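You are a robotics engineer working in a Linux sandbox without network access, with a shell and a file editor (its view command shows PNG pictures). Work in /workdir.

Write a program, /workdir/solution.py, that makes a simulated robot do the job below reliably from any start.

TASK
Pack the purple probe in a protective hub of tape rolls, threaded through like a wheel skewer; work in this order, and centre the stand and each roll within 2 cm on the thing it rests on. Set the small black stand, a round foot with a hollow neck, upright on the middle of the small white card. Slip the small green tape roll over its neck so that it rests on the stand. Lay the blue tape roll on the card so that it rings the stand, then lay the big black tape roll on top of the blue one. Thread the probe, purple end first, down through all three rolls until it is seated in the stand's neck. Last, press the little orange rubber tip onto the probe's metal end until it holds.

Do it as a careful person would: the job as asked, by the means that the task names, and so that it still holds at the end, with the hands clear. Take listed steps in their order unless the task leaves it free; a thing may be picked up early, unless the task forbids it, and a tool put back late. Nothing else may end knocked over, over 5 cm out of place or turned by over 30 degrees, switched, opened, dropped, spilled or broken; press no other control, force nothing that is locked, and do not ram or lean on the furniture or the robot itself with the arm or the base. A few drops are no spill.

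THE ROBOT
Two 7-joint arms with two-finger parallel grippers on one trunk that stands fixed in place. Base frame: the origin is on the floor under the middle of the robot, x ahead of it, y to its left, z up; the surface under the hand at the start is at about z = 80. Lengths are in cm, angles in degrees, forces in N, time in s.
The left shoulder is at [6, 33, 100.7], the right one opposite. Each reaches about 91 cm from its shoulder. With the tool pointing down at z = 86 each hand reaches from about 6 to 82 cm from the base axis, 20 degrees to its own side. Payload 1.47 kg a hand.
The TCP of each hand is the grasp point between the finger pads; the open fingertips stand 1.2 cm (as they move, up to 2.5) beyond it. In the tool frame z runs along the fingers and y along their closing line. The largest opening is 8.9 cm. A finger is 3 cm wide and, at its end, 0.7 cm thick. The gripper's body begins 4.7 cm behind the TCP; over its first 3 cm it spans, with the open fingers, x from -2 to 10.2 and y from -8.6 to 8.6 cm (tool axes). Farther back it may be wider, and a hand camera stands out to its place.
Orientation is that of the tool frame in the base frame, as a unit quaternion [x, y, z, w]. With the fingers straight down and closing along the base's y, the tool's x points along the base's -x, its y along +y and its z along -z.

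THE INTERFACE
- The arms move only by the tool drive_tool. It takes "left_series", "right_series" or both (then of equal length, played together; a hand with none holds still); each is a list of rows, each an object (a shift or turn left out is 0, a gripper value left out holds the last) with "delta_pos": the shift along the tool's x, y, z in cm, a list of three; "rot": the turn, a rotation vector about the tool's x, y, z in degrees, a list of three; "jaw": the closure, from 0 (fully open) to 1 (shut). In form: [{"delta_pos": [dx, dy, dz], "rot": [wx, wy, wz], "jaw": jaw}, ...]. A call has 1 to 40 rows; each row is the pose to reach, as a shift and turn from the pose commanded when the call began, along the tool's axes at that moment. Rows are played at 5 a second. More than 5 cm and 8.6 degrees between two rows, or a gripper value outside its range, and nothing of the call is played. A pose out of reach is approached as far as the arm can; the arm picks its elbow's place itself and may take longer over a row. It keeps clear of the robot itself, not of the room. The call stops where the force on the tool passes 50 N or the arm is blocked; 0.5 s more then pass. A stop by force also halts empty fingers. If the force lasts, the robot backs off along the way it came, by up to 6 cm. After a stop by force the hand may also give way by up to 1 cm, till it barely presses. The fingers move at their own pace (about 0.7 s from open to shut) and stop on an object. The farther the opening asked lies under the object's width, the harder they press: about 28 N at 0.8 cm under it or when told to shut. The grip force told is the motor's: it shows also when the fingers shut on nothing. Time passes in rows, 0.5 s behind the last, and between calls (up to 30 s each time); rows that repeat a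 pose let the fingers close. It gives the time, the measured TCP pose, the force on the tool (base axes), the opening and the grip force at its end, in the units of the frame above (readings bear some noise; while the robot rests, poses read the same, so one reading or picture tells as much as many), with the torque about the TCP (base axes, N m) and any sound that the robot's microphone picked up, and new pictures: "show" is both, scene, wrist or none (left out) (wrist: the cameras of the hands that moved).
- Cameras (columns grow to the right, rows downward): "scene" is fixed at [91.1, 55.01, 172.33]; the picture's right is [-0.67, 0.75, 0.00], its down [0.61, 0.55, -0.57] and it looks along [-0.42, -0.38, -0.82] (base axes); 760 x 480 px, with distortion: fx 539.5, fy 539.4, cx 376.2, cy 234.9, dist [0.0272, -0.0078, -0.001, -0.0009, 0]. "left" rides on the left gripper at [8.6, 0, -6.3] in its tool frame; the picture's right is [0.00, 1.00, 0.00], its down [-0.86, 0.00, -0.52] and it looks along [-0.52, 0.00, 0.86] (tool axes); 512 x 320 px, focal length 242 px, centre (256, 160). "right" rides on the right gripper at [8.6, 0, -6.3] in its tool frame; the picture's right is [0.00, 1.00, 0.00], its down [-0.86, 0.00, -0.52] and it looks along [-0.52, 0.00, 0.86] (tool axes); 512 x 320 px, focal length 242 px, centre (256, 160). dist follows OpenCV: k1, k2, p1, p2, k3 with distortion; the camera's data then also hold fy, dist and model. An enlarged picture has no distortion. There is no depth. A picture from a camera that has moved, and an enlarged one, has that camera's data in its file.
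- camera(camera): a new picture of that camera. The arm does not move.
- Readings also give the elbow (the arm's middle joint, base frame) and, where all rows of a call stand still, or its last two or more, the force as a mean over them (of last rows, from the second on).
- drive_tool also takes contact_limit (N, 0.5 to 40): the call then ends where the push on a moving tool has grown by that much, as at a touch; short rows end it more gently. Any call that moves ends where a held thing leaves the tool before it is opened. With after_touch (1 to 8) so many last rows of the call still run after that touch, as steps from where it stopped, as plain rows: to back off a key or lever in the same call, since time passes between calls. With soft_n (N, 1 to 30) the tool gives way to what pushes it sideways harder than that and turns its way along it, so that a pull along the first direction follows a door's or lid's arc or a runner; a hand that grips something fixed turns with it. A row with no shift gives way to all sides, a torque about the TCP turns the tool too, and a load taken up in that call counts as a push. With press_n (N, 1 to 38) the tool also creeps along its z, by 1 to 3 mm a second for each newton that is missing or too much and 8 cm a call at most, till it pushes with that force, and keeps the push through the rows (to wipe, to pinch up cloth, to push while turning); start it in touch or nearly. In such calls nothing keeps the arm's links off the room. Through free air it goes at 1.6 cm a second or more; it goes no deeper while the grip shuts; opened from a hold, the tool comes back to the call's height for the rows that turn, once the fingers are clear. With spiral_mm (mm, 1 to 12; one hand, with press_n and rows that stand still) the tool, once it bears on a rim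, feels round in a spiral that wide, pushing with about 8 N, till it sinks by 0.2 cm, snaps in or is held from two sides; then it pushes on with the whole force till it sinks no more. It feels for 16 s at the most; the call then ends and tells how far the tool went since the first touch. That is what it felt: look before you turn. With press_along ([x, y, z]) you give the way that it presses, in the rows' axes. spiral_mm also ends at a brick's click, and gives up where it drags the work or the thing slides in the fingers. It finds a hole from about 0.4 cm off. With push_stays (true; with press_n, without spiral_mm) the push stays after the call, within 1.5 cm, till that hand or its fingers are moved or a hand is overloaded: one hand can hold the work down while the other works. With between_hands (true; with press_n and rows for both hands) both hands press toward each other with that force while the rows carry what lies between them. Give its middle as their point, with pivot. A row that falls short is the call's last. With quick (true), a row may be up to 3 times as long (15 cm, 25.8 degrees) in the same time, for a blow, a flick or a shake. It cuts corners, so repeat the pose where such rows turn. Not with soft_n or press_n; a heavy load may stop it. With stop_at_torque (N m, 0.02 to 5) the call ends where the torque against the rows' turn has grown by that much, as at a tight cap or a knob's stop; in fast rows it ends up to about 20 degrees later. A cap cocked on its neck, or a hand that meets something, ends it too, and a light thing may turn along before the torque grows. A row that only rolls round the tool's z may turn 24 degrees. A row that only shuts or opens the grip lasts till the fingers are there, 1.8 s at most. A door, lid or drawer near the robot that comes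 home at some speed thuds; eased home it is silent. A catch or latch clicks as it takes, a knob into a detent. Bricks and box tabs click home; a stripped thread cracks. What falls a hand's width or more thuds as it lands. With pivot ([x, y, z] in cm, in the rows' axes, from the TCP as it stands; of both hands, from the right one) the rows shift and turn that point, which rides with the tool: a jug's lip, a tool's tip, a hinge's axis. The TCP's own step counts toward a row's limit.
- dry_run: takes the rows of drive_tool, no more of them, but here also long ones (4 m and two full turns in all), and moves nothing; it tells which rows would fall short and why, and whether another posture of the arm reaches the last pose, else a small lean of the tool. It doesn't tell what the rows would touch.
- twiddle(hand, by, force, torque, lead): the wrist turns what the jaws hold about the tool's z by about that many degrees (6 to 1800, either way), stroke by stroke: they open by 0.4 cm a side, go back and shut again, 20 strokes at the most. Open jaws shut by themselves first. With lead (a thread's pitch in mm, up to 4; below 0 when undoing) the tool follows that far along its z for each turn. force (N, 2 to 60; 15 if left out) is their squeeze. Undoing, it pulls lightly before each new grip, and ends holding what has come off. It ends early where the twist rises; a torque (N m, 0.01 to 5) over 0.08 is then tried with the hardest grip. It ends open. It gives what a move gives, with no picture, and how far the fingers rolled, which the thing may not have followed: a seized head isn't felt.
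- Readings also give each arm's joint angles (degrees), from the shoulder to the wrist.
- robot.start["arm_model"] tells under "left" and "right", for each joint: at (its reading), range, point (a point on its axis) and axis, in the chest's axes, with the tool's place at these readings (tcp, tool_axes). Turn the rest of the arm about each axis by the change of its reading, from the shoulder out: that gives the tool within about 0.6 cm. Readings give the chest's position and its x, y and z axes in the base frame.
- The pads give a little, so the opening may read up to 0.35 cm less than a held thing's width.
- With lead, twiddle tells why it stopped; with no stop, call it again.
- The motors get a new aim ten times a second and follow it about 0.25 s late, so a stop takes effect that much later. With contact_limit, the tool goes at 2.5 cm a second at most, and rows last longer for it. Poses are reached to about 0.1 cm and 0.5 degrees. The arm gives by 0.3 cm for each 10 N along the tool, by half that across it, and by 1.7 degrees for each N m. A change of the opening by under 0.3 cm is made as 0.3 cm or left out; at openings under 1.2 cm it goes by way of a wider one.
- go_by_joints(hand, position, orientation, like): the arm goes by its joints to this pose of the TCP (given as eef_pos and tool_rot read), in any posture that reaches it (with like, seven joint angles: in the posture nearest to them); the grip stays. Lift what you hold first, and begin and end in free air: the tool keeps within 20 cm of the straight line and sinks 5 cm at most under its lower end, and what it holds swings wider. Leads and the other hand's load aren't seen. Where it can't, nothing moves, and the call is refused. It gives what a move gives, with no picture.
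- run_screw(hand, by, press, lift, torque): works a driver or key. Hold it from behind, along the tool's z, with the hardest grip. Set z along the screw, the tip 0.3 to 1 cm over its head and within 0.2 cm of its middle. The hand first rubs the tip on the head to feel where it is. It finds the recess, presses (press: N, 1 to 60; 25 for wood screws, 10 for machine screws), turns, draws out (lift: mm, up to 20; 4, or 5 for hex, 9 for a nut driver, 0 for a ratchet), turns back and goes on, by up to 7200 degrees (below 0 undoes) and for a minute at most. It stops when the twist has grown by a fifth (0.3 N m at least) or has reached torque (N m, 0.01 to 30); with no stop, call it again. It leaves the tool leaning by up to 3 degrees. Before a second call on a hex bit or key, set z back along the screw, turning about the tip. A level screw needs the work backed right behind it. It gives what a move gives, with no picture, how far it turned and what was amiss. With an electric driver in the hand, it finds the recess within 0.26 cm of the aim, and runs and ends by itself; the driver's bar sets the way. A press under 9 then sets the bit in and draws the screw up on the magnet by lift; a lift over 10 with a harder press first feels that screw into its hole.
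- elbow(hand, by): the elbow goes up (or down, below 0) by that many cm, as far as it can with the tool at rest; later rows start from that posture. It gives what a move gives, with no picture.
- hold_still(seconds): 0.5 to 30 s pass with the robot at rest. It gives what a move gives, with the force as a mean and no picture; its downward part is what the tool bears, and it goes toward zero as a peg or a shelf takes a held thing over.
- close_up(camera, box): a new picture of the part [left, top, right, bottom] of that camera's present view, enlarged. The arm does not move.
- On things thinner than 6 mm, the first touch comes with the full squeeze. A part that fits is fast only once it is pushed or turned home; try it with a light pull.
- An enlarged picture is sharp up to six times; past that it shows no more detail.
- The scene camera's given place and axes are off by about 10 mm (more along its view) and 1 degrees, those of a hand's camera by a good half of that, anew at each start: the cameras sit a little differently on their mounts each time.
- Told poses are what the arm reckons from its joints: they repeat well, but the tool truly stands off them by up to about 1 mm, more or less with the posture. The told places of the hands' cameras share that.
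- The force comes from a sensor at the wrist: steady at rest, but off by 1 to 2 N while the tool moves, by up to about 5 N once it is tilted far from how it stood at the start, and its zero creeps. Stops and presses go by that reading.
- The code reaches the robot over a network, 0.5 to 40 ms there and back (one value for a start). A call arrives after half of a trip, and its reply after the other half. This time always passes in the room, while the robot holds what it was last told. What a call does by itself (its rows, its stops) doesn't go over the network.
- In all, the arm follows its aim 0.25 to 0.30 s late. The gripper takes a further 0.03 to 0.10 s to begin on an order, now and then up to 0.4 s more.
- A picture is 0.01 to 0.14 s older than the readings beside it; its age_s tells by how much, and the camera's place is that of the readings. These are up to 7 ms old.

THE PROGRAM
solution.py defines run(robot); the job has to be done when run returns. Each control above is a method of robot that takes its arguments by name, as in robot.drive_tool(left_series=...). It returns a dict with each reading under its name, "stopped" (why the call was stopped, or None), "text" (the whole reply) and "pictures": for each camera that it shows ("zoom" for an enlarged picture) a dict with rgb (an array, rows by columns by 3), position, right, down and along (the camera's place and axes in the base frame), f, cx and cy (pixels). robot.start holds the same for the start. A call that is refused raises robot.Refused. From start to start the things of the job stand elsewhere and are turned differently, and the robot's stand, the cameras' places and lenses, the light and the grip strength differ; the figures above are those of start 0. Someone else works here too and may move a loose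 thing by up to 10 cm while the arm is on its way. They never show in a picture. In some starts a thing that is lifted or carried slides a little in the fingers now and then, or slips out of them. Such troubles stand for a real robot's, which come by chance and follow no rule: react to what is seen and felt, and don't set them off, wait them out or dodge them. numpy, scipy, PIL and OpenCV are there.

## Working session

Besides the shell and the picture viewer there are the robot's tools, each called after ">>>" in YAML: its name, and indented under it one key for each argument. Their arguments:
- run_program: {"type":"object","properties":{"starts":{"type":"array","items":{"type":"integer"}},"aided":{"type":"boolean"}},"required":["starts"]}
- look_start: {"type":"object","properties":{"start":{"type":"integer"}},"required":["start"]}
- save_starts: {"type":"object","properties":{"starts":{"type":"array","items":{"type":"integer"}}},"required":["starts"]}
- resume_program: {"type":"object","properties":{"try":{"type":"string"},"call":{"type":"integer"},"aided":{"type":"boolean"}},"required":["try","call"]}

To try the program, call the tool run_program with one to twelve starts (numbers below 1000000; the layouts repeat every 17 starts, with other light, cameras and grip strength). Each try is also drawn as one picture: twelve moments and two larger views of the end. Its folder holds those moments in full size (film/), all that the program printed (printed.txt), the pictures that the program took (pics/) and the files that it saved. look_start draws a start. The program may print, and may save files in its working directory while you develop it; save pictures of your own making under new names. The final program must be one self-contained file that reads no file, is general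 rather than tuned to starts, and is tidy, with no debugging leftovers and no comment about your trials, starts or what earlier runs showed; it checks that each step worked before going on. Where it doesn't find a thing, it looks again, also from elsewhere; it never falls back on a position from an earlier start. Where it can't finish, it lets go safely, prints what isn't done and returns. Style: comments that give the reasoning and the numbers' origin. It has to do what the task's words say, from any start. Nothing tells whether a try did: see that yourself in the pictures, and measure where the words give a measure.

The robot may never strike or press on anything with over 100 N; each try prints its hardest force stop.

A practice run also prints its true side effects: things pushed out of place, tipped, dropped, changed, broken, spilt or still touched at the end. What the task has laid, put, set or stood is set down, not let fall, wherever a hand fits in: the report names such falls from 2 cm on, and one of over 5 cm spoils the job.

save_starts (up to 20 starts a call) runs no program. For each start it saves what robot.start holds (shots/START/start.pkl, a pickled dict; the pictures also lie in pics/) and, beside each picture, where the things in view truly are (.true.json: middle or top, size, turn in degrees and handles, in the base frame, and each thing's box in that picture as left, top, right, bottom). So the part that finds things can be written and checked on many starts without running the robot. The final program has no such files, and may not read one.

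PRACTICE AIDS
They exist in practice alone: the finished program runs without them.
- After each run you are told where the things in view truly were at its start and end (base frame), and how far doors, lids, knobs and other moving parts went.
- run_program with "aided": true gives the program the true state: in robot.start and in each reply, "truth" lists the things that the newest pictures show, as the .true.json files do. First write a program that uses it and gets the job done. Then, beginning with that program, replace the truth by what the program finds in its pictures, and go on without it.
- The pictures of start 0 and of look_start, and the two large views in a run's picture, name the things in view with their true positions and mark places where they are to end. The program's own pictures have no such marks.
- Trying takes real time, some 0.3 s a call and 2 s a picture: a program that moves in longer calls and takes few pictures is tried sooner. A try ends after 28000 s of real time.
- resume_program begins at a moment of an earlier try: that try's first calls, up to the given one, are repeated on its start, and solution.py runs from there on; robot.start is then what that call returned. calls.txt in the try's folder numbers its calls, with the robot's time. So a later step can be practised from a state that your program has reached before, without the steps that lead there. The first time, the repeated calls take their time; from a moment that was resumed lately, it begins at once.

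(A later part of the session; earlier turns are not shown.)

```bash
cd /workdir; cat dev/src/f_cell.py
```

```text
# ---------------------------------------------------------------------------- the work cell

# How far a first guess may be off (three shifts, three turns) for a thing that rests flat on a
# known level, and for one that may lie anyhow.
RESTING = [1.5, 1.5, 0.02, 0.05, 0.05, 6]
LOOSE = [1.5, 1.5, 1.5, 12, 12, 12]
SEEN, CLEAR = 0.6, 0.75  # shares of an outline that must lie on edges; chance gives about a third
BENCH_LOW, BENCH_HIGH = np.array([28.0, -70.0]), np.array([84.0, 70.0])  # what the hands can reach
MARGIN = 1.5  # room kept to everything on the way


class Stuck(Exception):
    """The job can't go on."""


class Cell:
    """What is known of the bench, and the looking and moving that rest on it."""

    def __init__(self, robot):
        self.robot, self.reply = robot, robot.start
        self.things = make_things()
        self.card, self.stand, self.green, self.blue, self.black, self.probe, self.tip = self.things
        self.arms = self.left, self.right = Arm(self, "left"), Arm(self, "right")
        self.table = 80.0  # as told; the first camera calibration measures it
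        self.knob, self.fixtures = None, []

    # -- room

    def solids(self, skip=()):
        held = [arm.load for arm in self.arms]
        return self.fixtures + [(thing.solid, thing.pose) for thing in self.things
                                if thing.pose and thing not in held and thing not in skip]

    def room(self, points, skip=()):
        """The least distance of these points from the fixtures and the things; the card lies flat."""
        points = points[points[:, 2] < max(self.table + 20, points[:, 2].min() + 3)]
        return min([solid.distance(pose.to_local(points)).min()
                    for solid, pose in self.solids((self.card, *skip))], default=np.inf)

    def skin(self, arm):
        skin = hand_skin(arm.width)
        return np.vstack([skin, arm.in_hand.to_world(arm.load.skin)]) if arm.load else skin

    def route(self, arm, goal):
        """Rows that go up, across and down, no higher than needed; None if the arm has no such way.

        Going across, an empty hand stays over anything that may be loose on the bench, and a load
        over the flat things. Near its ends the way may be as tight as the ends are.
        """
        start, skin = arm.pose, self.skin(arm)
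        floor = self.table + (3.0 if arm.load else 7.0)
        margin = MARGIN + (2.5 if arm.load and arm.grip.makeshift else 0)
        ends = [(end.p, self.room(end.to_world(skin))) for end in (start, goal)]

        def roomy(pose):
            needed = min([margin] + [room - 0.1 + 0.1 * norm(pose.p - p) for p, room in ends])
            return self.room(pose.to_world(skin)) >= needed

        short = norm(goal.p - start.p) < 6 and norm(rotvec(start.R.T @ goal.R)) < 20
        for height in min(start.p[2], goal.p[2]) + np.array([0, 1, 2, 3, 4.5, 6, 8, 10, 13, 16, 20]):
            over_start, over_goal = (end + max(height - end.p[2], 0) * UP for end in (start, goal))
            ways = []
            for long_way in (False, True):
                across = between(over_start, over_goal, 2.5, long_way)
                path = [*between(start, over_start, 2)[:40 * (height > start.p[2])], *across,
                        *between(over_goal, goal, 2)[:40 * (height > goal.p[2])]]
                high = short or all(pose.to_world(skin)[:, 2].min() >= floor for pose in across[:-1])
                if high and all(map(roomy, path)) and arm.follow(path) is not None:
                    return path
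        return None

    def park(self, arm):
        """Take the hand out to its own side, beside the bench's front edge."""
        rest = Pose([30, 48 * arm.side, 108], attitude(110 * arm.side))
        if norm(arm.pose.p - rest.p) > 2:
            self.rise(arm)
            arm.swing_to(rest)

    def rise(self, arm):
        """Up to where a move by the joints, which may sag 5 cm, stays clear of everything."""
        here = arm.pose
        if here.p[2] < self.table + 24:
            clear = Pose([min(here.p[0], 55), here.p[1], self.table + 26], here.R)
            arm.drive(self.route(arm, clear) or between(here, clear, 2))

    def travel(self, arm, goal):
        """Bring the hand to a pose in free air."""
        other = self.arms[arm is self.left]
        if other.side * (other.pose.p[1] - goal.p[1]) < 60:
            self.park(other)
        path = self.route(arm, goal)
        # On long ways the elbow drifts round; an empty hand doesn't let it go past 70 degrees.
        if path is None or (not arm.load and abs(arm.follow(path)[2]) > 70):
            self.rise(arm)
            height = max(goal.p[2], self.table + 26)
            arm.swing_to(Pose([min(goal.p[0], 58), goal.p[1], height], goal.R))
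            path = self.route(arm, goal)
        if path is None or not arm.drive(path) or norm(arm.pose.p - goal.p) > 1:
            raise Setback(f"the {arm.name} hand did not get where it should")

    def visit(self, arm, goal):
        """Travel with an empty hand, and tell whether it got there: the arm shuns its own trunk."""
        with suppress(Setback):
            self.travel(arm, goal)
            return True
        return False

    # -- finding things

    def confirm(self, arm, thing, seed, needed=SEEN):
        """Measure the thing in a close picture if it is about where the seed says."""
        views = [arm.snap(seed.to_world(thing.points))]
        pose, share = fit(thing, seed, views, RESTING)
        # Rims that lie 0.35 cm apart may be taken for each other, so a poor fit is begun anew nearby.
        for shift in fan((90, 6)) if share < 0.85 else []:
            found = fit(thing, seed + 0.4 * shift, views, RESTING)
            pose, share = found if found[1] > share + 0.03 else (pose, share)
        found = fit(thing, seed, views, LOOSE)
        pose, share = found if found[1] > share + 0.12 else (pose, share)
        if share > SEEN:
            thing.last_place = thing.middle(pose)  # worth a look from all sides, if this one won't do
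        if share > needed:
            thing.pose = pose
        return share > needed

    def guesses(self, thing, view):
        """Poses in which a wide picture may show the thing resting on the bench."""
        if thing is self.card:
            seeds = card_seeds(view, BENCH_LOW, BENCH_HIGH, self.table)
        elif thing is self.probe:
            seeds = probe_seeds(thing, view, self.table)
        elif thing is self.tip:
            seeds = [laid_flat(Pose(points.mean(0)), self.table) for points in coloured(thing, view, self.table)]
        else:
            seeds = ring_seeds(thing, view, BENCH_LOW, BENCH_HIGH, self.table)
        return [seed for seed in seeds if self.on_bench(thing.middle(seed))][:8]

    def on_bench(self, point):
        """Whether the point is over the open bench top, within reach."""
        under = np.r_[point[:2], self.table + 1]
        return (np.all((point[:2] > BENCH_LOW) & (point[:2] < BENCH_HIGH)) and point[0] > self.knob[0] - BENCH_FRONT
                and all(solid.distance(pose.to_local(under)) > 0 for solid, pose in self.fixtures))

    def spot(self, arm, thing, view):
        """Pick the thing out of a wide picture, and confirm it; one picture has to be a clear one."""
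        found = sorted((fit(thing, seed, [view], RESTING) for seed in self.guesses(thing, view)), key=lambda f: -f[1])
        return any(self.confirm(arm, thing, pose, CLEAR) for pose, share in found[:3] if share > 0.3)

    def look(self, arm, thing):
        """Measure the thing from where the hand is: where it was, or else anywhere in view."""
        return bool(thing.pose and self.confirm(arm, thing, thing.pose)) or self.spot(arm, thing, arm.snap())

    def lookouts(self, near=None):
        """Move a hand from one high view of the bench to the next, and yield it at each."""
        places = [(62, 22), (62, -22), (46, 0), (48, 42), (48, -42)]
        if near is not None:
            places = [np.clip(near[:2], (42, -50), (64, 50))] + sorted(places, key=lambda p: norm(p - near[:2]))
        for yaw, tilt, distance in ((180, 31, 38), (90, 15, 34), (270, 15, 34)):
            for x, y in places:
                arm = self.left if y >= 0 else self.right
                pose = arm.aimed_at(np.array([x, y, self.table]), attitude(yaw, tilt), distance, off_axis=31)
                if arm.strain(arm.posture(pose)) < 4 and self.visit(arm, pose):
                    yield arm

    def views_around(self, place):
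        """Look at a place from above and from the sides that the arm gets to, yielding it each time."""
        arm = self.left if place[1] >= 0 else self.right
        facing, skin = rot([0, 0, heading(arm.model_points[0] - place)]), hand_skin(arm.width)
        for side in fan((0, 1), (30, 4)):
            poses = [arm.aimed_at(place, swing(UP, facing @ side) @ attitude(yaw, 31), 34, off_axis=31)
                     for yaw in range(0, 360, 30)]
            cost, pose = min(((arm.strain(arm.posture(pose)) + norm(rotvec(arm.pose.R.T @ pose.R)) / 200, pose)
                              for pose in poses if self.room(pose.to_world(skin)) > 3),
                             key=lambda option: option[0], default=(np.inf, None))
            if cost < 6 and self.visit(arm, pose):
                yield arm

    def examine(self, thing, place):
        """Find how the thing lies near that place, be it tilted or on top of others."""
        views, bundles, seeds = [], [], []
        for arm in self.views_around(place):
            view = arm.snap()
            if thing.rings:
                views.append(view)
                seeds += outline_seeds(thing, view, place)[:4]
                continue
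            patch = min(coloured(thing, view, place[2]), key=lambda p: norm(p.mean(0) - place), default=None)
            if patch is not None and norm(patch.mean(0) - place) < 10:
                views.append(arm.snap(patch.mean(0) + 0.7 * thing.height * np.array(fan((90, 4)))))
                bundles.append(unit(patch - view.pose.p))
        if bundles and thing is self.probe:
            middle, line = meeting_point(views, bundles, place), common_line(bundles)
            seeds = [thing.about(middle + shift * axis, axis) for axis in (line, -line) for shift in (-1, 0.5, 2)]
            seeds += probe_seeds(thing, views[0], self.table)
        elif bundles:
            middle = meeting_point(views, bundles, place)
            seeds = [thing.about(middle, axis) for axis in fan((0, 1), (45, 6), (90, 10), (135, 6))]
        found = sorted((fit(thing, seed, views, LOOSE, reach=1.2) for seed in seeds), key=lambda f: -f[1])
        poses = [fit(thing, pose, views, LOOSE)[0] for pose, _ in found[:4] if self.on_bench(thing.middle(pose))]
        share, pose = max(((agreement(thing, pose, views), pose) for pose in poses),
                          key=lambda f: f[0], default=(0, None))
        if share > SEEN:
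            thing.pose = self.settled(thing, pose)
        return share > SEEN

    def settled(self, thing, pose):
        """A pose that is nearly flat on the bench, standing or lying, made exactly so. A roll has
        two like faces; its top is the one that looks up, or else toward the robot."""
        middle, axis = thing.middle(pose), pose.axis
        if thing in (self.green, self.blue, self.black) and axis @ (UP - 0.1 * X) < 0:
            axis = -axis
        flat, level = (UP, thing.height / 2) if axis[2] > 0.7 else (unit(axis * [1, 1, 0]), thing.radius)
        if angle(axis, flat) < 4 and abs(middle[2] - self.table - level) < 0.5:
            middle, axis = np.r_[middle[:2], self.table + level], flat
        return thing.about(middle, axis)

    def search(self, thing):
        """Look all over the bench for a thing whose place isn't known, first where it was lost."""
        tried = []
        for arm in self.lookouts(thing.last_place):
            view = arm.snap()
            # One picture doesn't tell how the tip lies, nor whether the probe is propped up.
            if thing not in (self.probe, self.tip) and self.spot(arm, thing, view):
                return
            places = [patch.mean(0) for patch in coloured(thing, view, self.table)] if thing.hue else []
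            if thing.last_place is not None and thing is not self.card:
                places = sorted(places, key=lambda place: norm(place - thing.last_place)) + [thing.last_place]
            for place in (np.r_[place[:2], self.table + 2] for place in places):
                if self.on_bench(place) and all(norm(place - other) > 4 for other in tried):
                    tried.append(place)
                    if self.examine(thing, place):
                        return
        raise Stuck(f"the {thing.name} is nowhere to be seen")

    def find_fixtures(self, arm):
        """Place the bench's fixtures by the stop knob, the only red disc 3 cm across, if it is in view."""
        for points in patches(arm.snap(), "red", self.table + KNOB_HEIGHT, 6, 14):
            middle = points.mean(0)
            if norm(points - middle).max() < 2.4 and np.all(middle[:2] < BENCH_HIGH + 5):
                self.knob = middle - KNOB_HEIGHT * UP
                self.fixtures = [(solid, pose + self.knob) for solid, pose in FIXTURES]
                return True
        return False

    def survey(self):
        """Calibrate both cameras, and find the fixtures and every thing.

        The fixtures come first, roughly, since the plates of the sample bars are as big as the card.
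        """
        if not any(map(self.find_fixtures, chain(self.arms, self.lookouts()))):
            raise Stuck("the bench's fixtures could not be placed")
        if not any(self.look(arm, self.card) for arm in self.arms):
            self.search(self.card)
        # An arm's own errors grow as it stretches, so the nearer one measures the bench's level.
        near, far = self.arms if self.card.pose.p[1] > 0 else self.arms[::-1]
        self.calibrate(near, table_slack=0.05)
        self.calibrate(far, table_slack=0.005)
        placed = False
        for arm in self.lookouts():
            placed = placed or self.find_fixtures(arm)
            view = arm.snap()
            missing = [thing for thing in self.things if not (thing.pose or self.spot(arm, thing, view))]
            if placed and not missing:
                return

    # -- calibrating

    def card_edges(self, arm):
        """The card's edges in a picture, whatever the error of the camera's told pose."""
        view, slack = arm.snap(), [1, 1, 1, 2, 2, 2]
        for seed in [self.card.pose] + card_seeds(view, BENCH_LOW, BENCH_HIGH, self.table):
            pose, share = fit(self.card, fit(self.card, seed, [view], slack, reach=1.5)[0], [view], slack)
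            if share > SEEN and self.on_bench(pose.p):
                if norm(pose.p - self.card.pose.p) > 3:
                    self.card.pose = laid_flat(pose, self.table)
                places, planes, _, clear, _ = find_edges(self.card, pose, view, 0.15)
                true = (np.abs(np.sum(planes * (places - view.pose.p), axis=1)) < 0.06) & (clear > 0.9)
                return view.told, pose.to_local(places[true]), planes[true] @ view.pose.R
        return None

    def calibrate(self, arm, table_slack):
        """Find how the camera truly sits on the hand: so that it sees one card from every side.

        Turns about the upright give its place across the tool, tilts its place along the tool,
        and two heights part its direction from its place. The fingertips stay 9 cm up.
        """
        for _ in range(3):
            self.card.pose = laid_flat(self.card.pose, self.table)
            middle, sightings = self.card.pose.p, []
            away = middle - arm.model_points[0]
            # Beyond 58 cm from the shoulder the hand leans in, which gains 0.6 cm a degree.
            lean = rot(unit(np.cross(away, UP)) * np.clip((norm(away[:2]) - 58) / 0.6, 0, 28))
            for turn, tilt, height in ((-100, 0, 24), (-100, 25, 14), (-100, 0, 10), (0, 0, 10), (100, 0, 10),
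                                       (100, 25, 14), (100, 0, 24)):
                R = lean @ attitude(heading(away) + 180 + arm.side * turn, tilt)
                pose = Pose(middle - R[:, 2] * height / lean[2, 2], R)
                if arm.strain(arm.posture(pose)) < 4 and self.visit(arm, pose):
                    sightings.append(self.card_edges(arm))
            sightings = [sighting for sighting in sightings if sighting]

            def unpack(x):
                return Pose(x[:3], rot(x[3:6])), Pose(self.card.pose.p + x[6:9], rot([0, 0, x[9]]) @ self.card.pose.R)

            def misses(x):
                mount, card = unpack(x)
                return np.concatenate([np.sum(planes * (told @ mount).to_local(card.to_world(places)), axis=1)
                                       for told, places, planes in sightings])

            # The mount is off by some 0.6 cm and 0.6 degrees. A picture's 70 places share the arm's
            # error of 0.05 cm, so each weighs a quarter.
            if len(sightings) >= 4:
                x = least_squares(lambda x: np.r_[misses(x) / 0.2, x[:6] / 0.6, x[8] / table_slack], np.zeros(10)).x
                if misses(x).std() < 0.07:
                    arm.mount, self.card.pose = unpack(x)
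                    self.table = self.card.pose.p[2]
                    return
            self.card.lose()
            self.search(self.card)
        raise Stuck(f"the {arm.name} camera could not be calibrated")
```

```bash
cd /workdir; cat dev/src/g_job.py
```

```text
# ---------------------------------------------------------------------------- handling

TOUCH = 3.0  # a push that is felt for sure: the reading is off by 1 to 2 N while the tool moves


def holding(in_hand, base, yaw):
    """The tool pose that stands a thing, which sits so in the hand, upright on that point."""
    R = attitude(yaw) @ swing(in_hand.axis, -UP)
    return Pose(base - R @ in_hand.p, R)


class Handler(Cell):
    """Taking things, watching them in the fingers, and letting them go."""

    def __init__(self, robot):
        super().__init__(robot)
        self.bad_grasps = []  # the arm and the tool pose of each grasp that has failed

    def grasps(self, thing, grip, opening):
        """Tool poses in which the thing can be held, with what each costs beyond reach and room.

        It is held in the middle of the pads, or as far toward their lowest corner as it takes to
        keep the fingers 0.15 cm over the bench, or over whatever else the thing lies on.
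        """
        pose, reach = thing.pose, finger_reach(grip.width)
        spot, lowest = pose.along(grip.height), pose.to_world(thing.points)[:, 2].min()
        floor = 0.15 + (lowest if lowest > self.table + 0.5 else self.table)
        for yaw, tilt, side in product(np.arange(0, 360, 7.5), grip.tilts, {grip.offset, -grip.offset}):
            R = swing(UP, pose.axis) @ attitude(heading(pose.axis) + yaw, tilt)
            if angle(R[:, 2], -UP) < 70:
                corner = np.array([np.clip(-15 * R[2, 0], -1.5, 1.5), 0, 1.15])
                headroom = spot[2] - R[2, 1] * side - abs(R[2, 1]) * (opening / 2 + 0.7) - floor
                inset = max(1 + headroom / (R @ corner)[2], 0)
                if inset < 0.82:
                    tool = Pose(spot - R @ ([0, side, reach - 1.15] + inset * corner), R)
                    yield tool, abs(tilt - grip.tilts[0]) / 60 + 4 * inset ** 2

    def failures(self, arm, tool):
        """How often this arm has failed with a grasp like this one."""
        return sum(other is arm and norm(tool.p - bad.p) < 1.5 and norm(rotvec(tool.R.T @ bad.R)) < 25
                   for other, bad in self.bad_grasps)

    def cheapest(self, options, skip=()):
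        """The best of (arm, tool poses, skin, cost, result) by reach, room and turn of the hand."""
        rated = []
        for arm, poses, skin, cost, result in options:
            cost += norm(rotvec(arm.pose.R.T @ poses[0].R)) / 400
            room = min(self.room(pose.to_world(skin), skip) for pose in poses)
            if room > 0.15 and cost < np.inf and poses[0].to_world(skin)[:, 2].min() > self.table - 0.05:
                rated.append((cost + 3 * max(1 - room / 2.5, 0) ** 2, arm, poses, result))
        best = np.inf, None
        for cost, arm, poses, result in sorted(rated, key=lambda option: option[0]):
            if cost < best[0]:
                cost += max(arm.strain(arm.posture(pose)) for pose in poses)
                best = min(best, (cost, result), key=lambda option: option[0])
        if best[1] is None:
            raise NoRoom("there is no room for the hand")
        return best[1]

    def plan_grasp(self, thing, goal):
        """Choose the arm and the grasp; given a goal, the arm has to stand the thing there too."""
        options, at_goal = [], {}
        for rank, grip in enumerate(grip for grip in thing.grips if goal is None or not grip.makeshift):
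            for opening, penalty in ((grip.opening, 0), (grip.width + 1.0, 1)):
                skin = hand_skin(opening)
                for arm, (tool, cost) in product(self.arms, self.grasps(thing, grip, opening)):
                    in_hand = tool.inverse @ thing.pose
                    kind = arm, grip, round(in_hand.axis[0], 2), round(in_hand.p[1], 1)
                    if kind not in at_goal:
                        at_goal[kind] = 0 if goal is None else min(
                            arm.strain(arm.posture(holding(in_hand, goal, yaw))) for yaw in range(0, 360, 45))
                    cost += 2.5 * rank + penalty + at_goal[kind] + norm(tool.p - arm.model_points[0]) / 40
                    cost += (0, 1, 3, np.inf)[min(self.failures(arm, tool), 3)]
                    poses = [tool, tool + -3 * tool.axis, tool + -9 * tool.axis]
                    options.append((arm, poses, skin, cost, (arm, tool, grip, opening)))
        return self.cheapest(options, skip=[thing])

    def pick(self, thing, goal=None):
        """Take the thing and lift it off; gives the arm that holds it."""
        for _ in range(4):
            if not thing.pose:
                self.search(thing)
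            arm, tool, grip, opening = self.plan_grasp(thing, goal)
            tool = self.close_in(arm, thing, tool, opening)
            if tool and self.grab(arm, thing, grip, tool):
                return arm
            self.back_off(arm)
        thing.lose()
        raise Setback(f"the {thing.name} could not be taken")

    def close_in(self, arm, thing, tool, opening):
        """Measure the thing from afar and again with the fingers just over it, since someone may
        move it meanwhile. Gives the grasp, mended by what was seen, or None if it no longer suits."""
        planned = thing.pose
        clearance = (planned.to_world(thing.points) @ -tool.axis).max() + tool.along(2.5) @ tool.axis
        if not self.visit(arm, tool + -(8 + thing.radius / 2) * tool.axis):
            self.bad_grasps.append((arm, tool))
            return None
        arm.jaw(opening)
        for back in (min(clearance + 0.8, 5), None):
            if not self.look(arm, thing):
                thing.lose()
                return None
            if norm(thing.middle() - thing.middle(planned)) > 1.5 or angle(thing.pose.axis, planned.axis) > 12:
                return None
            mended = Pose(thing.pose.p, swing(planned.axis, thing.pose.axis) @ planned.R) @ planned.inverse @ tool
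            if back:
                arm.line(mended + -back * tool.axis, contact_limit=5)
        return mended

    def grab(self, arm, thing, grip, tool):
        """The last of the way by feel, shut, and check by the opening that the thing is held."""
        opening = arm.width
        blocked = arm.feel(tool, 5) and norm(arm.pose.p - tool.p) > 0.4
        if not blocked:
            arm.jaw(0)
        if blocked or abs(arm.width - grip.width) > 0.4:
            arm.jaw(opening)
            self.bad_grasps.append((arm, tool))
            return False
        # Shutting has drawn the part between the pads to their middle, and square to them.
        seen = arm.pose.inverse @ thing.pose
        spot, axis = seen.along(grip.height), unit(seen.axis * [1, 0, 1])
        spot[1] = np.sign(spot[1]) * grip.offset
        arm.load, arm.grip = thing, grip
        arm.in_hand = Pose(spot - grip.height * axis, swing(seen.axis, axis) @ seen.R)
        arm.line(arm.pose + UP, step=0.5)
        return True

    def back_off(self, arm, distance=9.0):
        """Draw the empty fingers straight back till the camera overlooks what they left."""
        here = arm.pose
        arm.line(here + -min(distance, max(self.table + 24 - here.p[2], 0) / -here.axis[2]) * here.axis)

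    def look_in_hand(self, arm):
        """Measure how the load sits now, and tell whether it could be made out. It can only slide
        along the pads and turn between them; the 0.2 cm across them are the camera's own error."""
        thing, tool, expected = arm.load, arm.pose, arm.carried
        view = arm.snap(expected.to_world(thing.points))
        slack = [0.4, 0.2, 0.4, 1.5, 5, 1.5]
        pose, share = fit(thing, expected, [view], slack, axes=tool.R)
        if share < 0.7:
            pads = Pose(tool.along(1.5), tool.R)
            for drop, turn in product((0, 0.8, 1.6), (0, -10, 10, -22, 22)):
                slid = Pose(pads.p - drop * UP, pads.R @ rot([0, turn, 0])) @ pads.inverse @ expected
                found = fit(thing, slid, [view], slack, axes=tool.R)
                pose, share = found if found[1] > share + 0.1 else (pose, share)
        if share > 0.45:
            arm.in_hand = tool.inverse @ pose
        return share > 0.45

    def release(self, arm):
        """Open a little, so as to push nothing beside the fingers, and draw back."""
        thing, arm.load = arm.load, None
        thing.pose = arm.carried
        arm.jaw(arm.width + (0.7 if arm.grip.offset else 1.6))
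        self.back_off(arm)

    def put_down(self, arm):
        """Set the load on a free spot nearby that both arms reach. The probe is laid down, and so is
        the tip if the hand holds it crosswise."""
        thing, skin, here = arm.load, self.skin(arm), arm.load.middle(arm.carried)
        axis = arm.in_hand.axis
        rest = swing(axis, -UP if thing.rings or angle(axis, -UP) < 40 else axis * [1, 1, 0])
        size = max(thing.radius, thing.height / 2)
        spots = [spot for spot in self.knob + FREE_SPOTS
                 if self.room(spot[None] + UP) > size + 4 and norm(spot - self.card.pose.p) > size + 13]

        def cost(spot):
            stretch = max(norm((spot - each.model_points[0])[:2]) for each in self.arms)
            crowding = 14 - self.room(spot[None] + UP)  # a leaning hand takes up about 12 cm
            return norm(spot - here) / 20 + max(stretch - 60, 0) / 4 + max(crowding, 0) / 4

        options = []
        for spot, yaw in product(sorted(spots, key=cost)[:12], range(0, 360, 30)):
            R = attitude(yaw) @ rest
            tool = Pose(spot - R @ thing.middle(arm.in_hand), R)
            tool += (self.table - tool.to_world(skin)[:, 2].min()) * UP
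            options.append((arm, [tool, tool + 6 * UP], skin, cost(spot), tool))
        tool = self.cheapest(options)
        self.travel(arm, tool + 3.5 * UP)
        arm.feel(tool + -1.5 * UP, TOUCH)
        self.release(arm)
        thing.lose()

    def set_aside(self, thing, spare=()):
        """Move the thing to a free spot. If no hand gets at it, its tallest neighbour goes first."""
        try:
            arm = self.pick(thing)
        except NoRoom:
            neighbours = [other for other in (self.green, self.blue, self.black, self.probe)
                          if other.pose and other not in (thing, *spare)
                          and norm((other.middle() - thing.middle())[:2]) < 14]
            if not neighbours:
                raise Stuck(f"no hand gets at the {thing.name}") from None
            neighbour = max(neighbours, key=lambda other: other.top()[2])
            self.set_aside(neighbour, (thing, *spare))
            self.search(neighbour)
            thing.lose()
            return self.set_aside(thing, (neighbour, *spare))
        # The probe may droop when it is held by an end, so it first goes well over the hub.
        if thing is self.probe and arm.pose.p[2] > self.table + 6:
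            arm.line(arm.pose + 9 * UP)
        self.put_down(arm)


# ---------------------------------------------------------------------------- the job

WELL = 0.8  # height of the floor of the stand's neck
SPIGOT = 1.0  # how far the probe's end goes into the rubber tip
ROUNDS = 24  # six steps, and three more attempts for each


class Step:
    """A thing to be put on its support's axis, with its base `seat` over the support's base.

    It comes in `lift` higher, may be let go `gap` over its seat, and is in place within `off_centre`
    and `tilt`.
    """

    def __init__(self, words, thing, support, seat, lift, gap, off_centre, tilt):
        self.words, self.thing, self.support = words, thing, support
        self.seat, self.lift, self.gap, self.off_centre, self.tilt = seat, lift, gap, off_centre, tilt

    def base(self, lift=0.0):
        """The support's top is the part that is seen best, and the one that has to be met."""
        return np.r_[self.support.top()[:2], self.support.pose.p[2] + self.seat + lift]

    def done(self):
        if not (self.thing.pose and self.support.pose):
            return False
        miss = self.thing.pose.p - self.base()
        return norm(miss[:2]) < self.off_centre and abs(miss[2]) < 0.5 and angle(self.thing.pose.axis, UP) < self.tilt


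class Job(Handler):
    """The steps of the job, and the loop that takes up the first one that isn't done."""

    def __init__(self, robot):
        super().__init__(robot)
        card, stand, green, blue, black, probe, tip = self.things
        self.steps = [
            # The stand is black like the fingers, so a slide in them shows only as an early touch.
            Step("set the stand on the card", stand, card, 0.1, 3.0, 1.3, 1.2, 4),
            # Its core meets the foot's cone 1.3 cm up. It comes in 1 cm over the neck.
            Step("slip the green roll over its neck", green, stand, 1.3, 5.2, 0.6, 0.9, 8),
            # No finger fits between the two rolls: the inner one lands on the green roll while the
            # blue one still has 1.5 cm to go. Lying flat, it is at most 1.1 cm off centre.
            Step("lay the blue roll round the stand", blue, stand, 0.0, 6.5, 1.9, 1.4, 4),
            Step("lay the black roll on the blue one", black, blue, blue.height, 4.0, 0.4, 1.2, 4),
            # It comes in 1 cm over the black roll, and may lean 5 degrees in the neck.
            Step("seat the probe in the neck", probe, stand, WELL, 7.5, 0.7, 0.9, 8),
            Step("press the rubber tip onto the probe", tip, probe, probe.height - SPIGOT, 3.2, 0, 0.9, 15),
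        ]

    # -- placing

    def plan_yaw(self, arm, step):
        """The hand's yaw for the step. Its fingers may come as near to the hub as the step needs."""
        skin = hand_skin(arm.width + 1)
        options = [(arm, [holding(arm.in_hand, step.base(up), yaw) for up in (0, step.lift + 1)], skin, 0, [yaw])
                   for yaw in range(0, 360, 15)]
        return self.cheapest(options, skip=self.things[:self.things.index(step.thing)])[0]

    def inspect_support(self, arm, support, hover):
        """Stop near the hover pose, where the load doesn't hide the support, and measure that."""
        skin = self.skin(arm)
        level = rot([0, 0, yaw_and_lean(hover.R)[0]])
        shifts = product((0, 3, 6, -3, -6), (0, 3, -3, 6, -6, 9, -9), (0, 3, 6))
        rated = []
        for pose in (hover + level @ shift for shift in sorted(shifts, key=norm)):
            camera = arm.camera(pose)
            places = trace(camera, support.pose.to_world(support.outlines[0].points), 24)[0]
            share = camera.shows(places, support, support.pose).mean()
            if self.room(pose.to_world(skin)) > 0.7 and arm.strain(arm.posture(pose)) < np.inf:
                rated.append((share, pose))
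                if share > 0.9:
                    break
        self.travel(arm, max(rated, key=lambda option: option[0])[1] if rated else hover)
        if not self.look(arm, support):
            self.travel(arm, hover + 10 * UP)
            if not self.look(arm, support):
                # The whole hub is in doubt then; a card that lies under it can't be looked for.
                hub = self.things[1:self.things.index(arm.load)]
                self.put_down(arm)
                for thing in hub or [self.card]:
                    thing.lose()
                raise Setback(f"the {support.name} is not where it was")

    def hover(self, arm, step, yaw):
        """Bring the load upright over its seat, however it sits in the fingers by now."""
        base = step.base(step.lift)
        for _ in range(4):
            self.travel(arm, holding(arm.in_hand, base, yaw))
            if arm.load is not self.stand and not self.look_in_hand(arm):
                raise Setback(f"the {arm.load.name} is not to be made out in the fingers")
            if norm(arm.carried.p - base) < 0.8 and angle(arm.carried.axis, UP) < 4:
                return
        raise Setback(f"the {arm.load.name} keeps shifting in the fingers")

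    def set_down(self, arm, step):
        """Lower the load onto its seat by feel; let go only if it touches down where it should.

        The tightest fit leaves 0.2 cm. After two goes at the measured place, six more go round it.
        """
        for shift in [0 * X] * 2 + fan((90, 6)):
            planned, yaw = step.support.pose, self.plan_yaw(arm, step)
            self.inspect_support(arm, step.support, holding(arm.in_hand, step.base(step.lift), yaw))
            if not all(earlier.done() for earlier in self.steps[:self.steps.index(step)]):
                raise Setback(f"the {step.support.name} has been moved")
            if norm(step.support.pose.p - planned.p) > 1.5:
                continue
            self.hover(arm, step, yaw)
            over = holding(arm.in_hand, step.base(step.lift) + 0.3 * shift, yaw)
            arm.line(over)
            if arm.feel(over + -(step.lift + 1.2) * UP, TOUCH) and arm.carried.p[2] < step.base(step.gap)[2]:
                self.release(arm)
                step.thing.pose = Pose([*step.thing.pose.p[:2], step.base()[2]])
                return
            arm.line(over)
        raise Setback(f"the {step.thing.name} does not go down onto the {step.support.name}")

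    def nudge(self, step):
        """Push a roll that has caught on the stand's foot to the middle, with the fingers' edge."""
        thing, skin = step.thing, hand_skin(0)
        miss = (thing.middle() - step.base()) * [1, 1, 0]
        fingertips = step.base(0.5 + finger_reach(0)) + (thing.radius + 1.5) * unit(miss)
        options = []
        for arm, turn in product(self.arms, (0, 180)):
            end = Pose(fingertips, attitude(heading(miss) + turn))
            start = end + miss + unit(miss)
            options.append((arm, [start, start + 8 * UP, end], skin, 0, (arm, start, end)))
        arm, start, end = self.cheapest(options, skip=[thing])
        self.travel(arm, start + 8 * UP)
        arm.jaw(0)
        if not arm.feel(start, TOUCH):
            arm.feel(end, 5)
        arm.line(start)
        self.back_off(arm)
        arm.jaw(OPEN)
        thing.lose()

    # -- pressing the tip on

    def sight_probe(self, arm, heights, slack):
        """Measure the seated probe, which stands upright on its flat foot, with its end at the one
        of these heights that suits the picture best. Tells whether it could be made out."""
        probe = self.probe
        view = arm.snap(probe.pose.to_world(probe.points[probe.points[:, 2] > BARREL - 2]))
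        seeds = [Pose([*probe.pose.p[:2], z - probe.height]) for z in heights]
        pose, share = max((fit(probe, seed, [view], [slack, slack, 0.02, 0.3, 0.3, 0.1], reach)
                           for seed, reach in product(seeds, (0.6, 1.2))), key=lambda found: found[1])
        if share > SEEN:
            probe.pose = pose
        return share > SEEN

    def start_tip(self, arm, step):
        """Line the held tip up over the probe's end, and push it on.

        Its mouth takes the end from 0.1 cm off, under 8 to 10 N. Both are measured from one place,
        so that the camera's errors cancel. Where the tip lands on its rim, a picture of that contact
        tells what is left; the arm's own scatter is as large, so it may take several goes.
        """
        probe, yaw = self.probe, self.plan_yaw(arm, step)
        self.hover(arm, step, yaw)
        if not self.sight_probe(arm, [self.table + self.card.height + WELL + probe.height], 0.7):
            self.put_down(arm)
            probe.lose()
            raise Setback("the probe's end is not to be made out")
        for shift in (0, 0, 0, 0, 0.1, -0.1, 0.1, -0.1, 0.2, -0.2):
            arm.line_up(holding(arm.in_hand, probe.top() + 0.5 * UP + shift * attitude(yaw)[:, 0], yaw))
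            touched = not arm.line(arm.pose + -3.5 * UP, step=0.15, contact_limit=11)
            self.look_in_hand(arm)
            if touched and arm.carried.p[2] < probe.top()[2] - SPIGOT / 2:
                return
            self.sight_probe(arm, [arm.carried.p[2] if touched else probe.top()[2]], 0.3)
            arm.line(arm.pose + (probe.top()[2] + 0.5 - arm.carried.p[2]) * UP)
        raise Setback("the rubber tip does not go onto the probe")

    def tip_holds(self, arm):
        """Try the tip with a light pull: if it holds, the probe comes up with it."""
        pressed = arm.pose
        self.sight_probe(arm, [self.probe.top()[2]], 0.3)
        seated = self.probe.pose
        arm.line(pressed + 0.5 * UP, step=0.25)
        self.sight_probe(arm, self.probe.top()[2] + np.array([0, arm.pose.p[2] - pressed.p[2]]), 0.06)
        lifted, self.probe.pose = self.probe.pose, seated
        arm.feel(pressed + -0.3 * UP, TOUCH)
        return lifted.p[2] > seated.p[2] + 0.2

    def press_on(self, arm, step):
        """Push the tip home, harder each time till it holds."""
        self.start_tip(arm, step)
        for force in (16, 20, 25):
            arm.line(arm.pose + -2.5 * UP, step=0.15, contact_limit=force)
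            if self.tip_holds(arm):
                return self.release(arm)
        self.release(arm)
        self.tip.lose()
        raise Stuck("the rubber tip sits on the probe but was not seen to hold")

    # -- the whole

    def next_step(self):
        """The first step that isn't done. What was lost is looked for, from the outside of the hub
        inward, since the outer parts hide the inner ones."""
        for thing in self.things[::-1]:
            if not thing.pose:
                self.search(thing)
        return next((step for step in self.steps if not step.done()), None)

    def do(self, step):
        """Take the thing to its seat, and look at it there."""
        later = [other.thing for other in self.steps[self.steps.index(step) + 1:-1] if other.done()]
        if later:
            return self.set_aside(max(later, key=lambda thing: thing.top()[2]))
        try:
            arm = self.pick(step.thing, step.base(step.lift + 1))
        except NoRoom:
            if step.thing is self.blue and norm((self.blue.middle() - step.base())[:2]) < 1.5:
                return self.nudge(step)
            return self.set_aside(step.thing)
        (self.press_on if step.thing is self.tip else self.set_down)(arm, step)
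        if not self.confirm(arm, step.thing, step.thing.pose):
            step.thing.lose()

    def work(self):
        self.survey()
        for _ in range(ROUNDS):
            try:
                for arm in self.arms:
                    if arm.load:
                        self.put_down(arm)
                step = self.next_step()
                if step is None:
                    return
                self.do(step)
                print(f"{step.words}: {'done' if step.done() else 'not yet'}")
            except Setback as setback:
                print(f"{setback}; trying again")
        raise Stuck("too many attempts came to nothing")

    def let_go(self):
        """Set down whatever is still held, if need be straight under the hand, and take the hands away."""
        for arm in self.arms:
            with suppress(Setback, self.robot.Refused):
                if arm.load:
                    self.put_down(arm)
            with suppress(Setback, self.robot.Refused):
                if arm.load:
                    arm.feel(arm.pose + (self.table - arm.pose.p[2]) * UP, TOUCH)
                    self.release(arm)
            with suppress(Setback, self.robot.Refused):
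                self.park(arm)


def run(robot):
    job = Job(robot)
    try:
        job.work()
    except (Stuck, Setback, robot.Refused) as reason:
        print(f"Stopped: {reason}.")
    finally:
        job.let_go()
        undone = [step.words for step in job.steps if not step.done()]
        print(f"Not done: {'; '.join(undone)}." if undone else "All steps are done.")
```

```bash
cd /workdir; cat dev/lg.sh; ls runs | tail -20; cat dev/hook.py; dev/lg.sh 027_start15 "calibrate right" 60 j
```

```text
#!/bin/bash
# lg.sh run from-pattern count [m|j]
awk "/$2/{f=1} f" /workdir/runs/$1/log.txt | grep -v "> park" | { [ -n "$4" ] && cat || grep -v "    mv"; } | { [ "$4" = j ] && cat || sed 's/ J \[[^]]*\]//'; } | sed 's/  */ /g; s/\[ /[/g; s/ \]/]/g; s/stopped in row//; s/(.* hand)://; s/; the commanded.*//; s/^ *[0-9.]* c/c/; s/ fit v/ v/; s/ moved \[[^]]*\]//' | cut -c1-150 | head -${3:-40}
024_start101
024_start102
024_start103
024_start104
024_start105
024_start106
024_start107
024_start108
024_start109
025_start12
025_start6
025_start7
026_start3
026_start4
026_start7
027_start0
027_start10
027_start11
027_start15
027_start5


# ======================= development hook (not part of the final program)
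import pickle as _pickle, time as _time
_NAMES=dict(zip(['card','stand','green roll','blue roll','black roll','probe','rubber tip'],['test log card','probe stand','insulating tape','masking tape','duct tape','touch probe','rubber tip']))
_S=dict(T={},n=0,job=None,fits=[],calls=0)
_log=open('log.txt','w')
def _p(*a): print('%6.1f'%(_S['job'].reply['time_s'] if _S['job'] else 0),'c%d'%_S['calls'],*a,file=_log,flush=True)
np.set_printoptions(suppress=True,precision=2,linewidth=200)
class _Robot:
    def __init__(s,r): s.r=r; s.start=r.start; s.Refused=r.Refused
    def __getattr__(s,k):
        f=getattr(s.r,k)
        def g(**kw):
            try: r=f(**kw)
            except s.Refused as e: _p('REFUSED',k,{a:np.round(b,2).tolist() if a!='hand' and 'series' not in a else '' for a,b in kw.items()},e); raise
            _S['calls']+=1
            for t in r.get('truth') or []: _S['T'][t['name']]=t
            if k in('drive_tool','go_by_joints','elbow'):
                h=kw.get('hand') or [x for x in kw if x.endswith('series')][0][:-7]; rows=kw.get(h+'_series',[])
                print('%6.1f'%r['time_s'],'c%d'%_S['calls'],'    mv',h[0],len(rows),' '.join('%s=%s'%(k[:7],v) for k,v in kw.items() if k in('contact_limit','press_n','spiral_mm')),np.array(r[h+'_eef_pos']),'w',r[h+'_width'],'F',np.array(r[h+'_force']).round(1),'J',np.array(r[h+'_joint angles']).round().astype(int),(r['stopped'] or '')[:100].replace('the force on the tool changed by as much as was asked','TOUCH'),file=_log,flush=True)
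            return r
        return g
_snap=Arm.snap
def _snap2(s,points=None):
    v=_snap(s,points); _S['n']+=1; v.n=_S['n']; v.T=dict(_S['T']); v.tool=s.pose
    d=dict(rgb=np.clip(v.rgb/s.gains+.5,0,255).astype(np.uint8),gains=s.gains,pose=(v.pose.p,v.pose.R),f=v.focal,c=v.centre+.5,tool=(s.pose.p,s.pose.R),width=s.width,T=v.T,arm=s.name,
           blockers=[(b.boxes,b.tubes,p.p,p.R) for b,p in v.blockers])
    _pickle.dump(d,open('v%03d.pkl'%v.n,'wb')); return v
Arm.snap=_snap2
_fit=fit
def fit(thing,seed,views,slack,reach=0.6,axes=np.eye(3)):
    import sys
    pose,q=_fit(thing,seed,views,slack,reach,axes); who=sys._getframe(1).f_code.co_name
    k=1
    while who in('<genexpr>','<listcomp>'): k+=1; who=sys._getframe(k).f_code.co_name
    v=views[-1]; t=v.T.get(_NAMES[thing.name]); m=thing.middle(pose)
    _S['fits'].append(dict(n=v.n,ns=[w.n for w in views],name=thing.name,who=who,seed=(seed.p,seed.R),pose=(pose.p,pose.R),q=q,slack=list(slack),axes=axes))
    if who not in('card_edges','spot','<lambda>','sorted','agreement') and not (who=='examine' and reach>1) and not (who in('look_in_hand','confirm') and q<0.6 and v.n==_S.get('lastn')):
        _S['lastn']=v.n
        _p('  fit v%d'%v.n,who,thing.name,'q %.2f'%q,m,'tilt %.1f'%angle(pose.axis,UP),'moved',m-thing.middle(seed),('ERR %s ttilt %s'%(m-t['centre'],t.get('tilt'))) if t else '')
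    return pose,q
_agree=agreement
def agreement(thing,pose,views):
    q=_agree(thing,pose,views); _p('      agree %.2f'%q); return q
def _trace(cls,name):
    f=getattr(cls,name)
    def g(s,*a,**k):
        _p('>',name,*[getattr(x,'name','') for x in a]); t=_time.process_time()
        try: r=f(s,*a,**k)
        except Exception as e: _p('<',name,'RAISED',repr(e)); raise
        if name in('calibrate',): _p('   mount',a[0].mount.p,rotvec(a[0].mount.R),'table %.2f'%s.table)
        if name=='plan_grasp': _p('   grasp',r[0].name,r[1].p,np.array(yaw_and_lean(r[1].R)[0]),yaw_and_lean(r[1].R)[1],r[2].height,r[3],'cpu %.1f'%(_time.process_time()-t))
        if name=='find_fixtures' and s.fixtures: _p('   knob',s.fixtures[0][1].p)
        if name in('examine','plan_yaw','grab','tip_holds'): _p('   ->',r)
        return r
    setattr(cls,name,g)
for _n in 'calibrate search examine find_fixtures plan_grasp pick grab plan_yaw inspect_support release set_down put_down set_aside press_on tip_holds'.split(): _trace(Job,_n)
def _P(p): return None if p is None else (p.p,p.R)
def _dump(s):
    d=dict(table=s.table,knob=s.fixtures[0][1].p if s.fixtures else None,things=[_P(t.pose) for t in s.things],
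           arms=[(_P(a.mount),a.load.name if a.load else None,_P(a.in_hand),a.load.grips.index(a.grip) if a.load else 0) for a in s.arms],reply={k:v for k,v in s.reply.items() if k!='pictures'})
    _pickle.dump(d,open('state_c%03d.pkl'%_S['calls'],'wb'))
def _dumping(name):
    f=getattr(Job,name)
    def g(s,*a,**k): _dump(s); return f(s,*a,**k)
    setattr(Job,name,g)
for _n in 'pick set_down press_on'.split(): _dumping(_n)
def resumed(robot,run,call):
    class R: pass
    r=_Robot(robot); r.start=_pickle.load(open('/workdir/runs/%s/start.pkl'%run,'rb')); _pickle.dump(r.start,open('start.pkl','wb'))
    job=Job(r); d=_pickle.load(open('/workdir/runs/%s/state_c%03d.pkl'%(run,call),'rb')); Q=lambda t: None if t is None else Pose(*t)
    job.reply=d['reply']; job.table=d['table']; job.knob=d['knob']; job.fixtures=[(so,po+d['knob']) for so,po in FIXTURES]; _S['calls']=call
    for t,p in zip(job.things,d['things']): t.pose=Q(p)
    for a,(m,l,g,k) in zip(job.arms,d['arms']): a.mount,a.in_hand,a.load=Q(m),Q(g),{t.name:t for t in job.things}.get(l); a.grip=a.load.grips[k] if a.load else None
    return job
_init=Job.__init__
def _init2(s,r): _init(s,r); _S['job']=s
Job.__init__=_init2
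_run=run
def run(robot):
    _pickle.dump(robot.start,open('start.pkl','wb'))
    try: _run(_Robot(robot))
    finally: _pickle.dump(_S['fits'],open('fits.pkl','wb')); _log.close()
c21 > calibrate right
c22 mv l 1 [50.94 17.96 105.99] w 8.87 F [0. -0.2 -0.2] J [62 -1 -43 103 -1 78 101] 
c23 mv l 0 [30.03 48.06 108.] w 8.87 F [0. 0.3 0.4] J [-31 -38 -1 131 -1 87 -101] 
c24 mv r 26 [46.15 12.71 104.15] w 8.87 F [0.3 0. 0.] J [4 19 53 94 -20 59 -88] 
c26 mv r 6 [53.43 12.03 92.92] w 8.87 F [0.3 0.1 -0.2] J [-1 46 53 81 -10 60 -108] 
c28 mv r 4 [48.69 15.94 90.17] w 8.87 F [0.2 0.3 -0.2] J [16 33 40 96 -30 44 -82] 
c30 mv r 15 [48.8 15.81 90.02] w 8.87 F [0. 0.3 -0.1] J [31 29 21 97 -15 40 9] 
c32 mv r 15 [48.72 15.85 90.06] w 8.87 F [-0.1 0.3 0.] J [47 27 2 98 -2 39 102] 
c34 mv r 4 [44.34 20.03 93.02] w 8.87 F [-0.3 0.7 0.3] J [68 34 -8 80 -25 62 128] 
c36 mv r 6 [45.99 12.71 104.03] w 8.87 F [0. 0. -0.3] J [51 12 -2 95 0 56 100] 
c37 > search card
c38 mv r 1 [45.98 12.73 105.98] w 8.87 F [0.2 0.3 -0.3] J [51 12 -2 92 0 60 100] 
c39 mv r 0 [29.97 -47.99 108.] w 8.87 F [0.1 0.1 0.] J [-31 -38 -1 132 0 86 -101] 
c40 mv l 14 [46.62 18.01 108.36] w 8.87 F [-0.9 0.9 -0.9] J [-39 -51 48 135 40 55 -8] 
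c42 v21 confirm card q 1.00 [50.79 18.08 80.09] tilt 0.0 ERR [0.09 -0.02 0.09] ttilt 0
c42 v21 confirm card q 1.00 [50.79 18.08 80.1] tilt 0.4 ERR [0.09 -0.02 0.1] ttilt 0
c43 mv l 0 [30.05 48.04 107.99] w 8.87 F [0.2 0. 0.] J [-31 -38 -1 132 0 86 -102] 
c44 mv r 26 [45.93 12.76 104.06] w 8.87 F [-0.2 0.4 -0.2] J [5 18 51 94 -18 59 -89] 
c46 mv r 6 [53.54 11.97 93.] w 8.87 F [0.1 0.1 -0.4] J [-1 46 53 81 -10 60 -108] 
c48 mv r 4 [48.83 15.86 90.07] w 8.87 F [0.3 0.6 0.] J [16 33 39 96 -29 43 -82] 
c50 mv r 15 [48.83 15.8 89.91] w 8.87 F [0. 0. -0.4] J [31 29 20 97 -15 40 9] 
c52 mv r 15 [48.82 15.96 90.23] w 8.87 F [-0.4 1.1 0.4] J [47 27 2 97 -2 39 101] 
c54 mv r 4 [44.42 19.99 92.95] w 8.87 F [0.1 0.3 0.3] J [68 34 -9 80 -25 62 128] 
c56 mv r 6 [46.04 12.66 104.] w 8.87 F [0.3 0.1 -0.1] J [51 12 -3 95 1 56 99] 
c57 > search card
c58 mv r 1 [46.1 12.63 106.04] w 8.87 F [0.2 0. -0.2] J [51 12 -3 92 1 60 99] 
c59 mv r 0 [30. -47.95 108.02] w 8.87 F [0.2 0.5 0.3] J [-31 -38 -1 132 -1 87 -101] 
c60 mv l 14 [46.72 18.06 108.31] w 8.87 F [-0.4 0.9 -0.6] J [-39 -51 48 134 39 55 -8] 
c62 v30 confirm card q 1.00 [50.75 18.11 80.09] tilt 0.0 ERR [0.05 0.01 0.09] ttilt 0
c62 v30 confirm card q 1.00 [50.74 18.11 80.07] tilt 0.6 ERR [0.04 0.01 0.07] ttilt 0
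c63 mv l 0 [30.04 48. 108.03] w 8.87 F [0.3 -0.3 0.] J [-31 -38 -1 131 0 87 -102] 
c64 mv r 26 [45.92 12.69 103.98] w 8.87 F [0.3 0.4 0.] J [3 19 53 94 -19 58 -88] 
c66 mv r 6 [53.4 12.09 93.05] w 8.87 F [0.2 0.1 -0.2] J [0 46 53 81 -10 60 -108] 
c68 mv r 4 [48.98 15.79 90.01] w 8.87 F [0.4 0.2 0.3] J [16 33 40 96 -30 43 -82] 
c70 mv r 15 [48.76 15.85 90.04] w 8.87 F [0.5 0. -0.1] J [31 28 21 97 -15 40 10] 
c72 mv r 15 [48.73 15.93 90.] w 8.87 F [0.2 0. 0.1] J [47 27 2 98 -2 39 102] 
c74 mv r 4 [44.33 20.08 93.05] w 8.87 F [-0.4 0.5 0.] J [68 34 -8 80 -25 62 127] 
c76 mv r 6 [46. 12.7 104.02] w 8.87 F [-0.1 -0.1 -0.1] J [51 12 -2 95 0 56 100] 
c77 > search card
c78 mv r 1 [46.02 12.69 106.05] w 8.87 F [0.2 0.1 0.] J [51 12 -2 92 0 60 100] 
c79 mv r 0 [30.01 -48.01 108.] w 8.87 F [0.2 0.2 0.2] J [-31 -38 -1 131 0 87 -102] 
c80 mv l 14 [46.6 18.01 108.35] w 8.87 F [-0.2 1. -0.8] J [-39 -51 48 135 40 55 -9] 
c82 v39 confirm card q 1.00 [50.77 18.13 80.09] tilt 0.0 ERR [0.07 0.03 0.09] ttilt 0
c82 v39 confirm card q 1.00 [50.76 18.13 80.06] tilt 0.4 ERR [0.06 0.03 0.06] ttilt 0
c82 < calibrate RAISED Stuck('the right camera could not be calibrated')
c83 mv l 0 [30.06 47.97 107.95] w 8.87 F [0.5 -0.2 -0.2] J [-31 -38 -1 132 0 86 -101] 
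```

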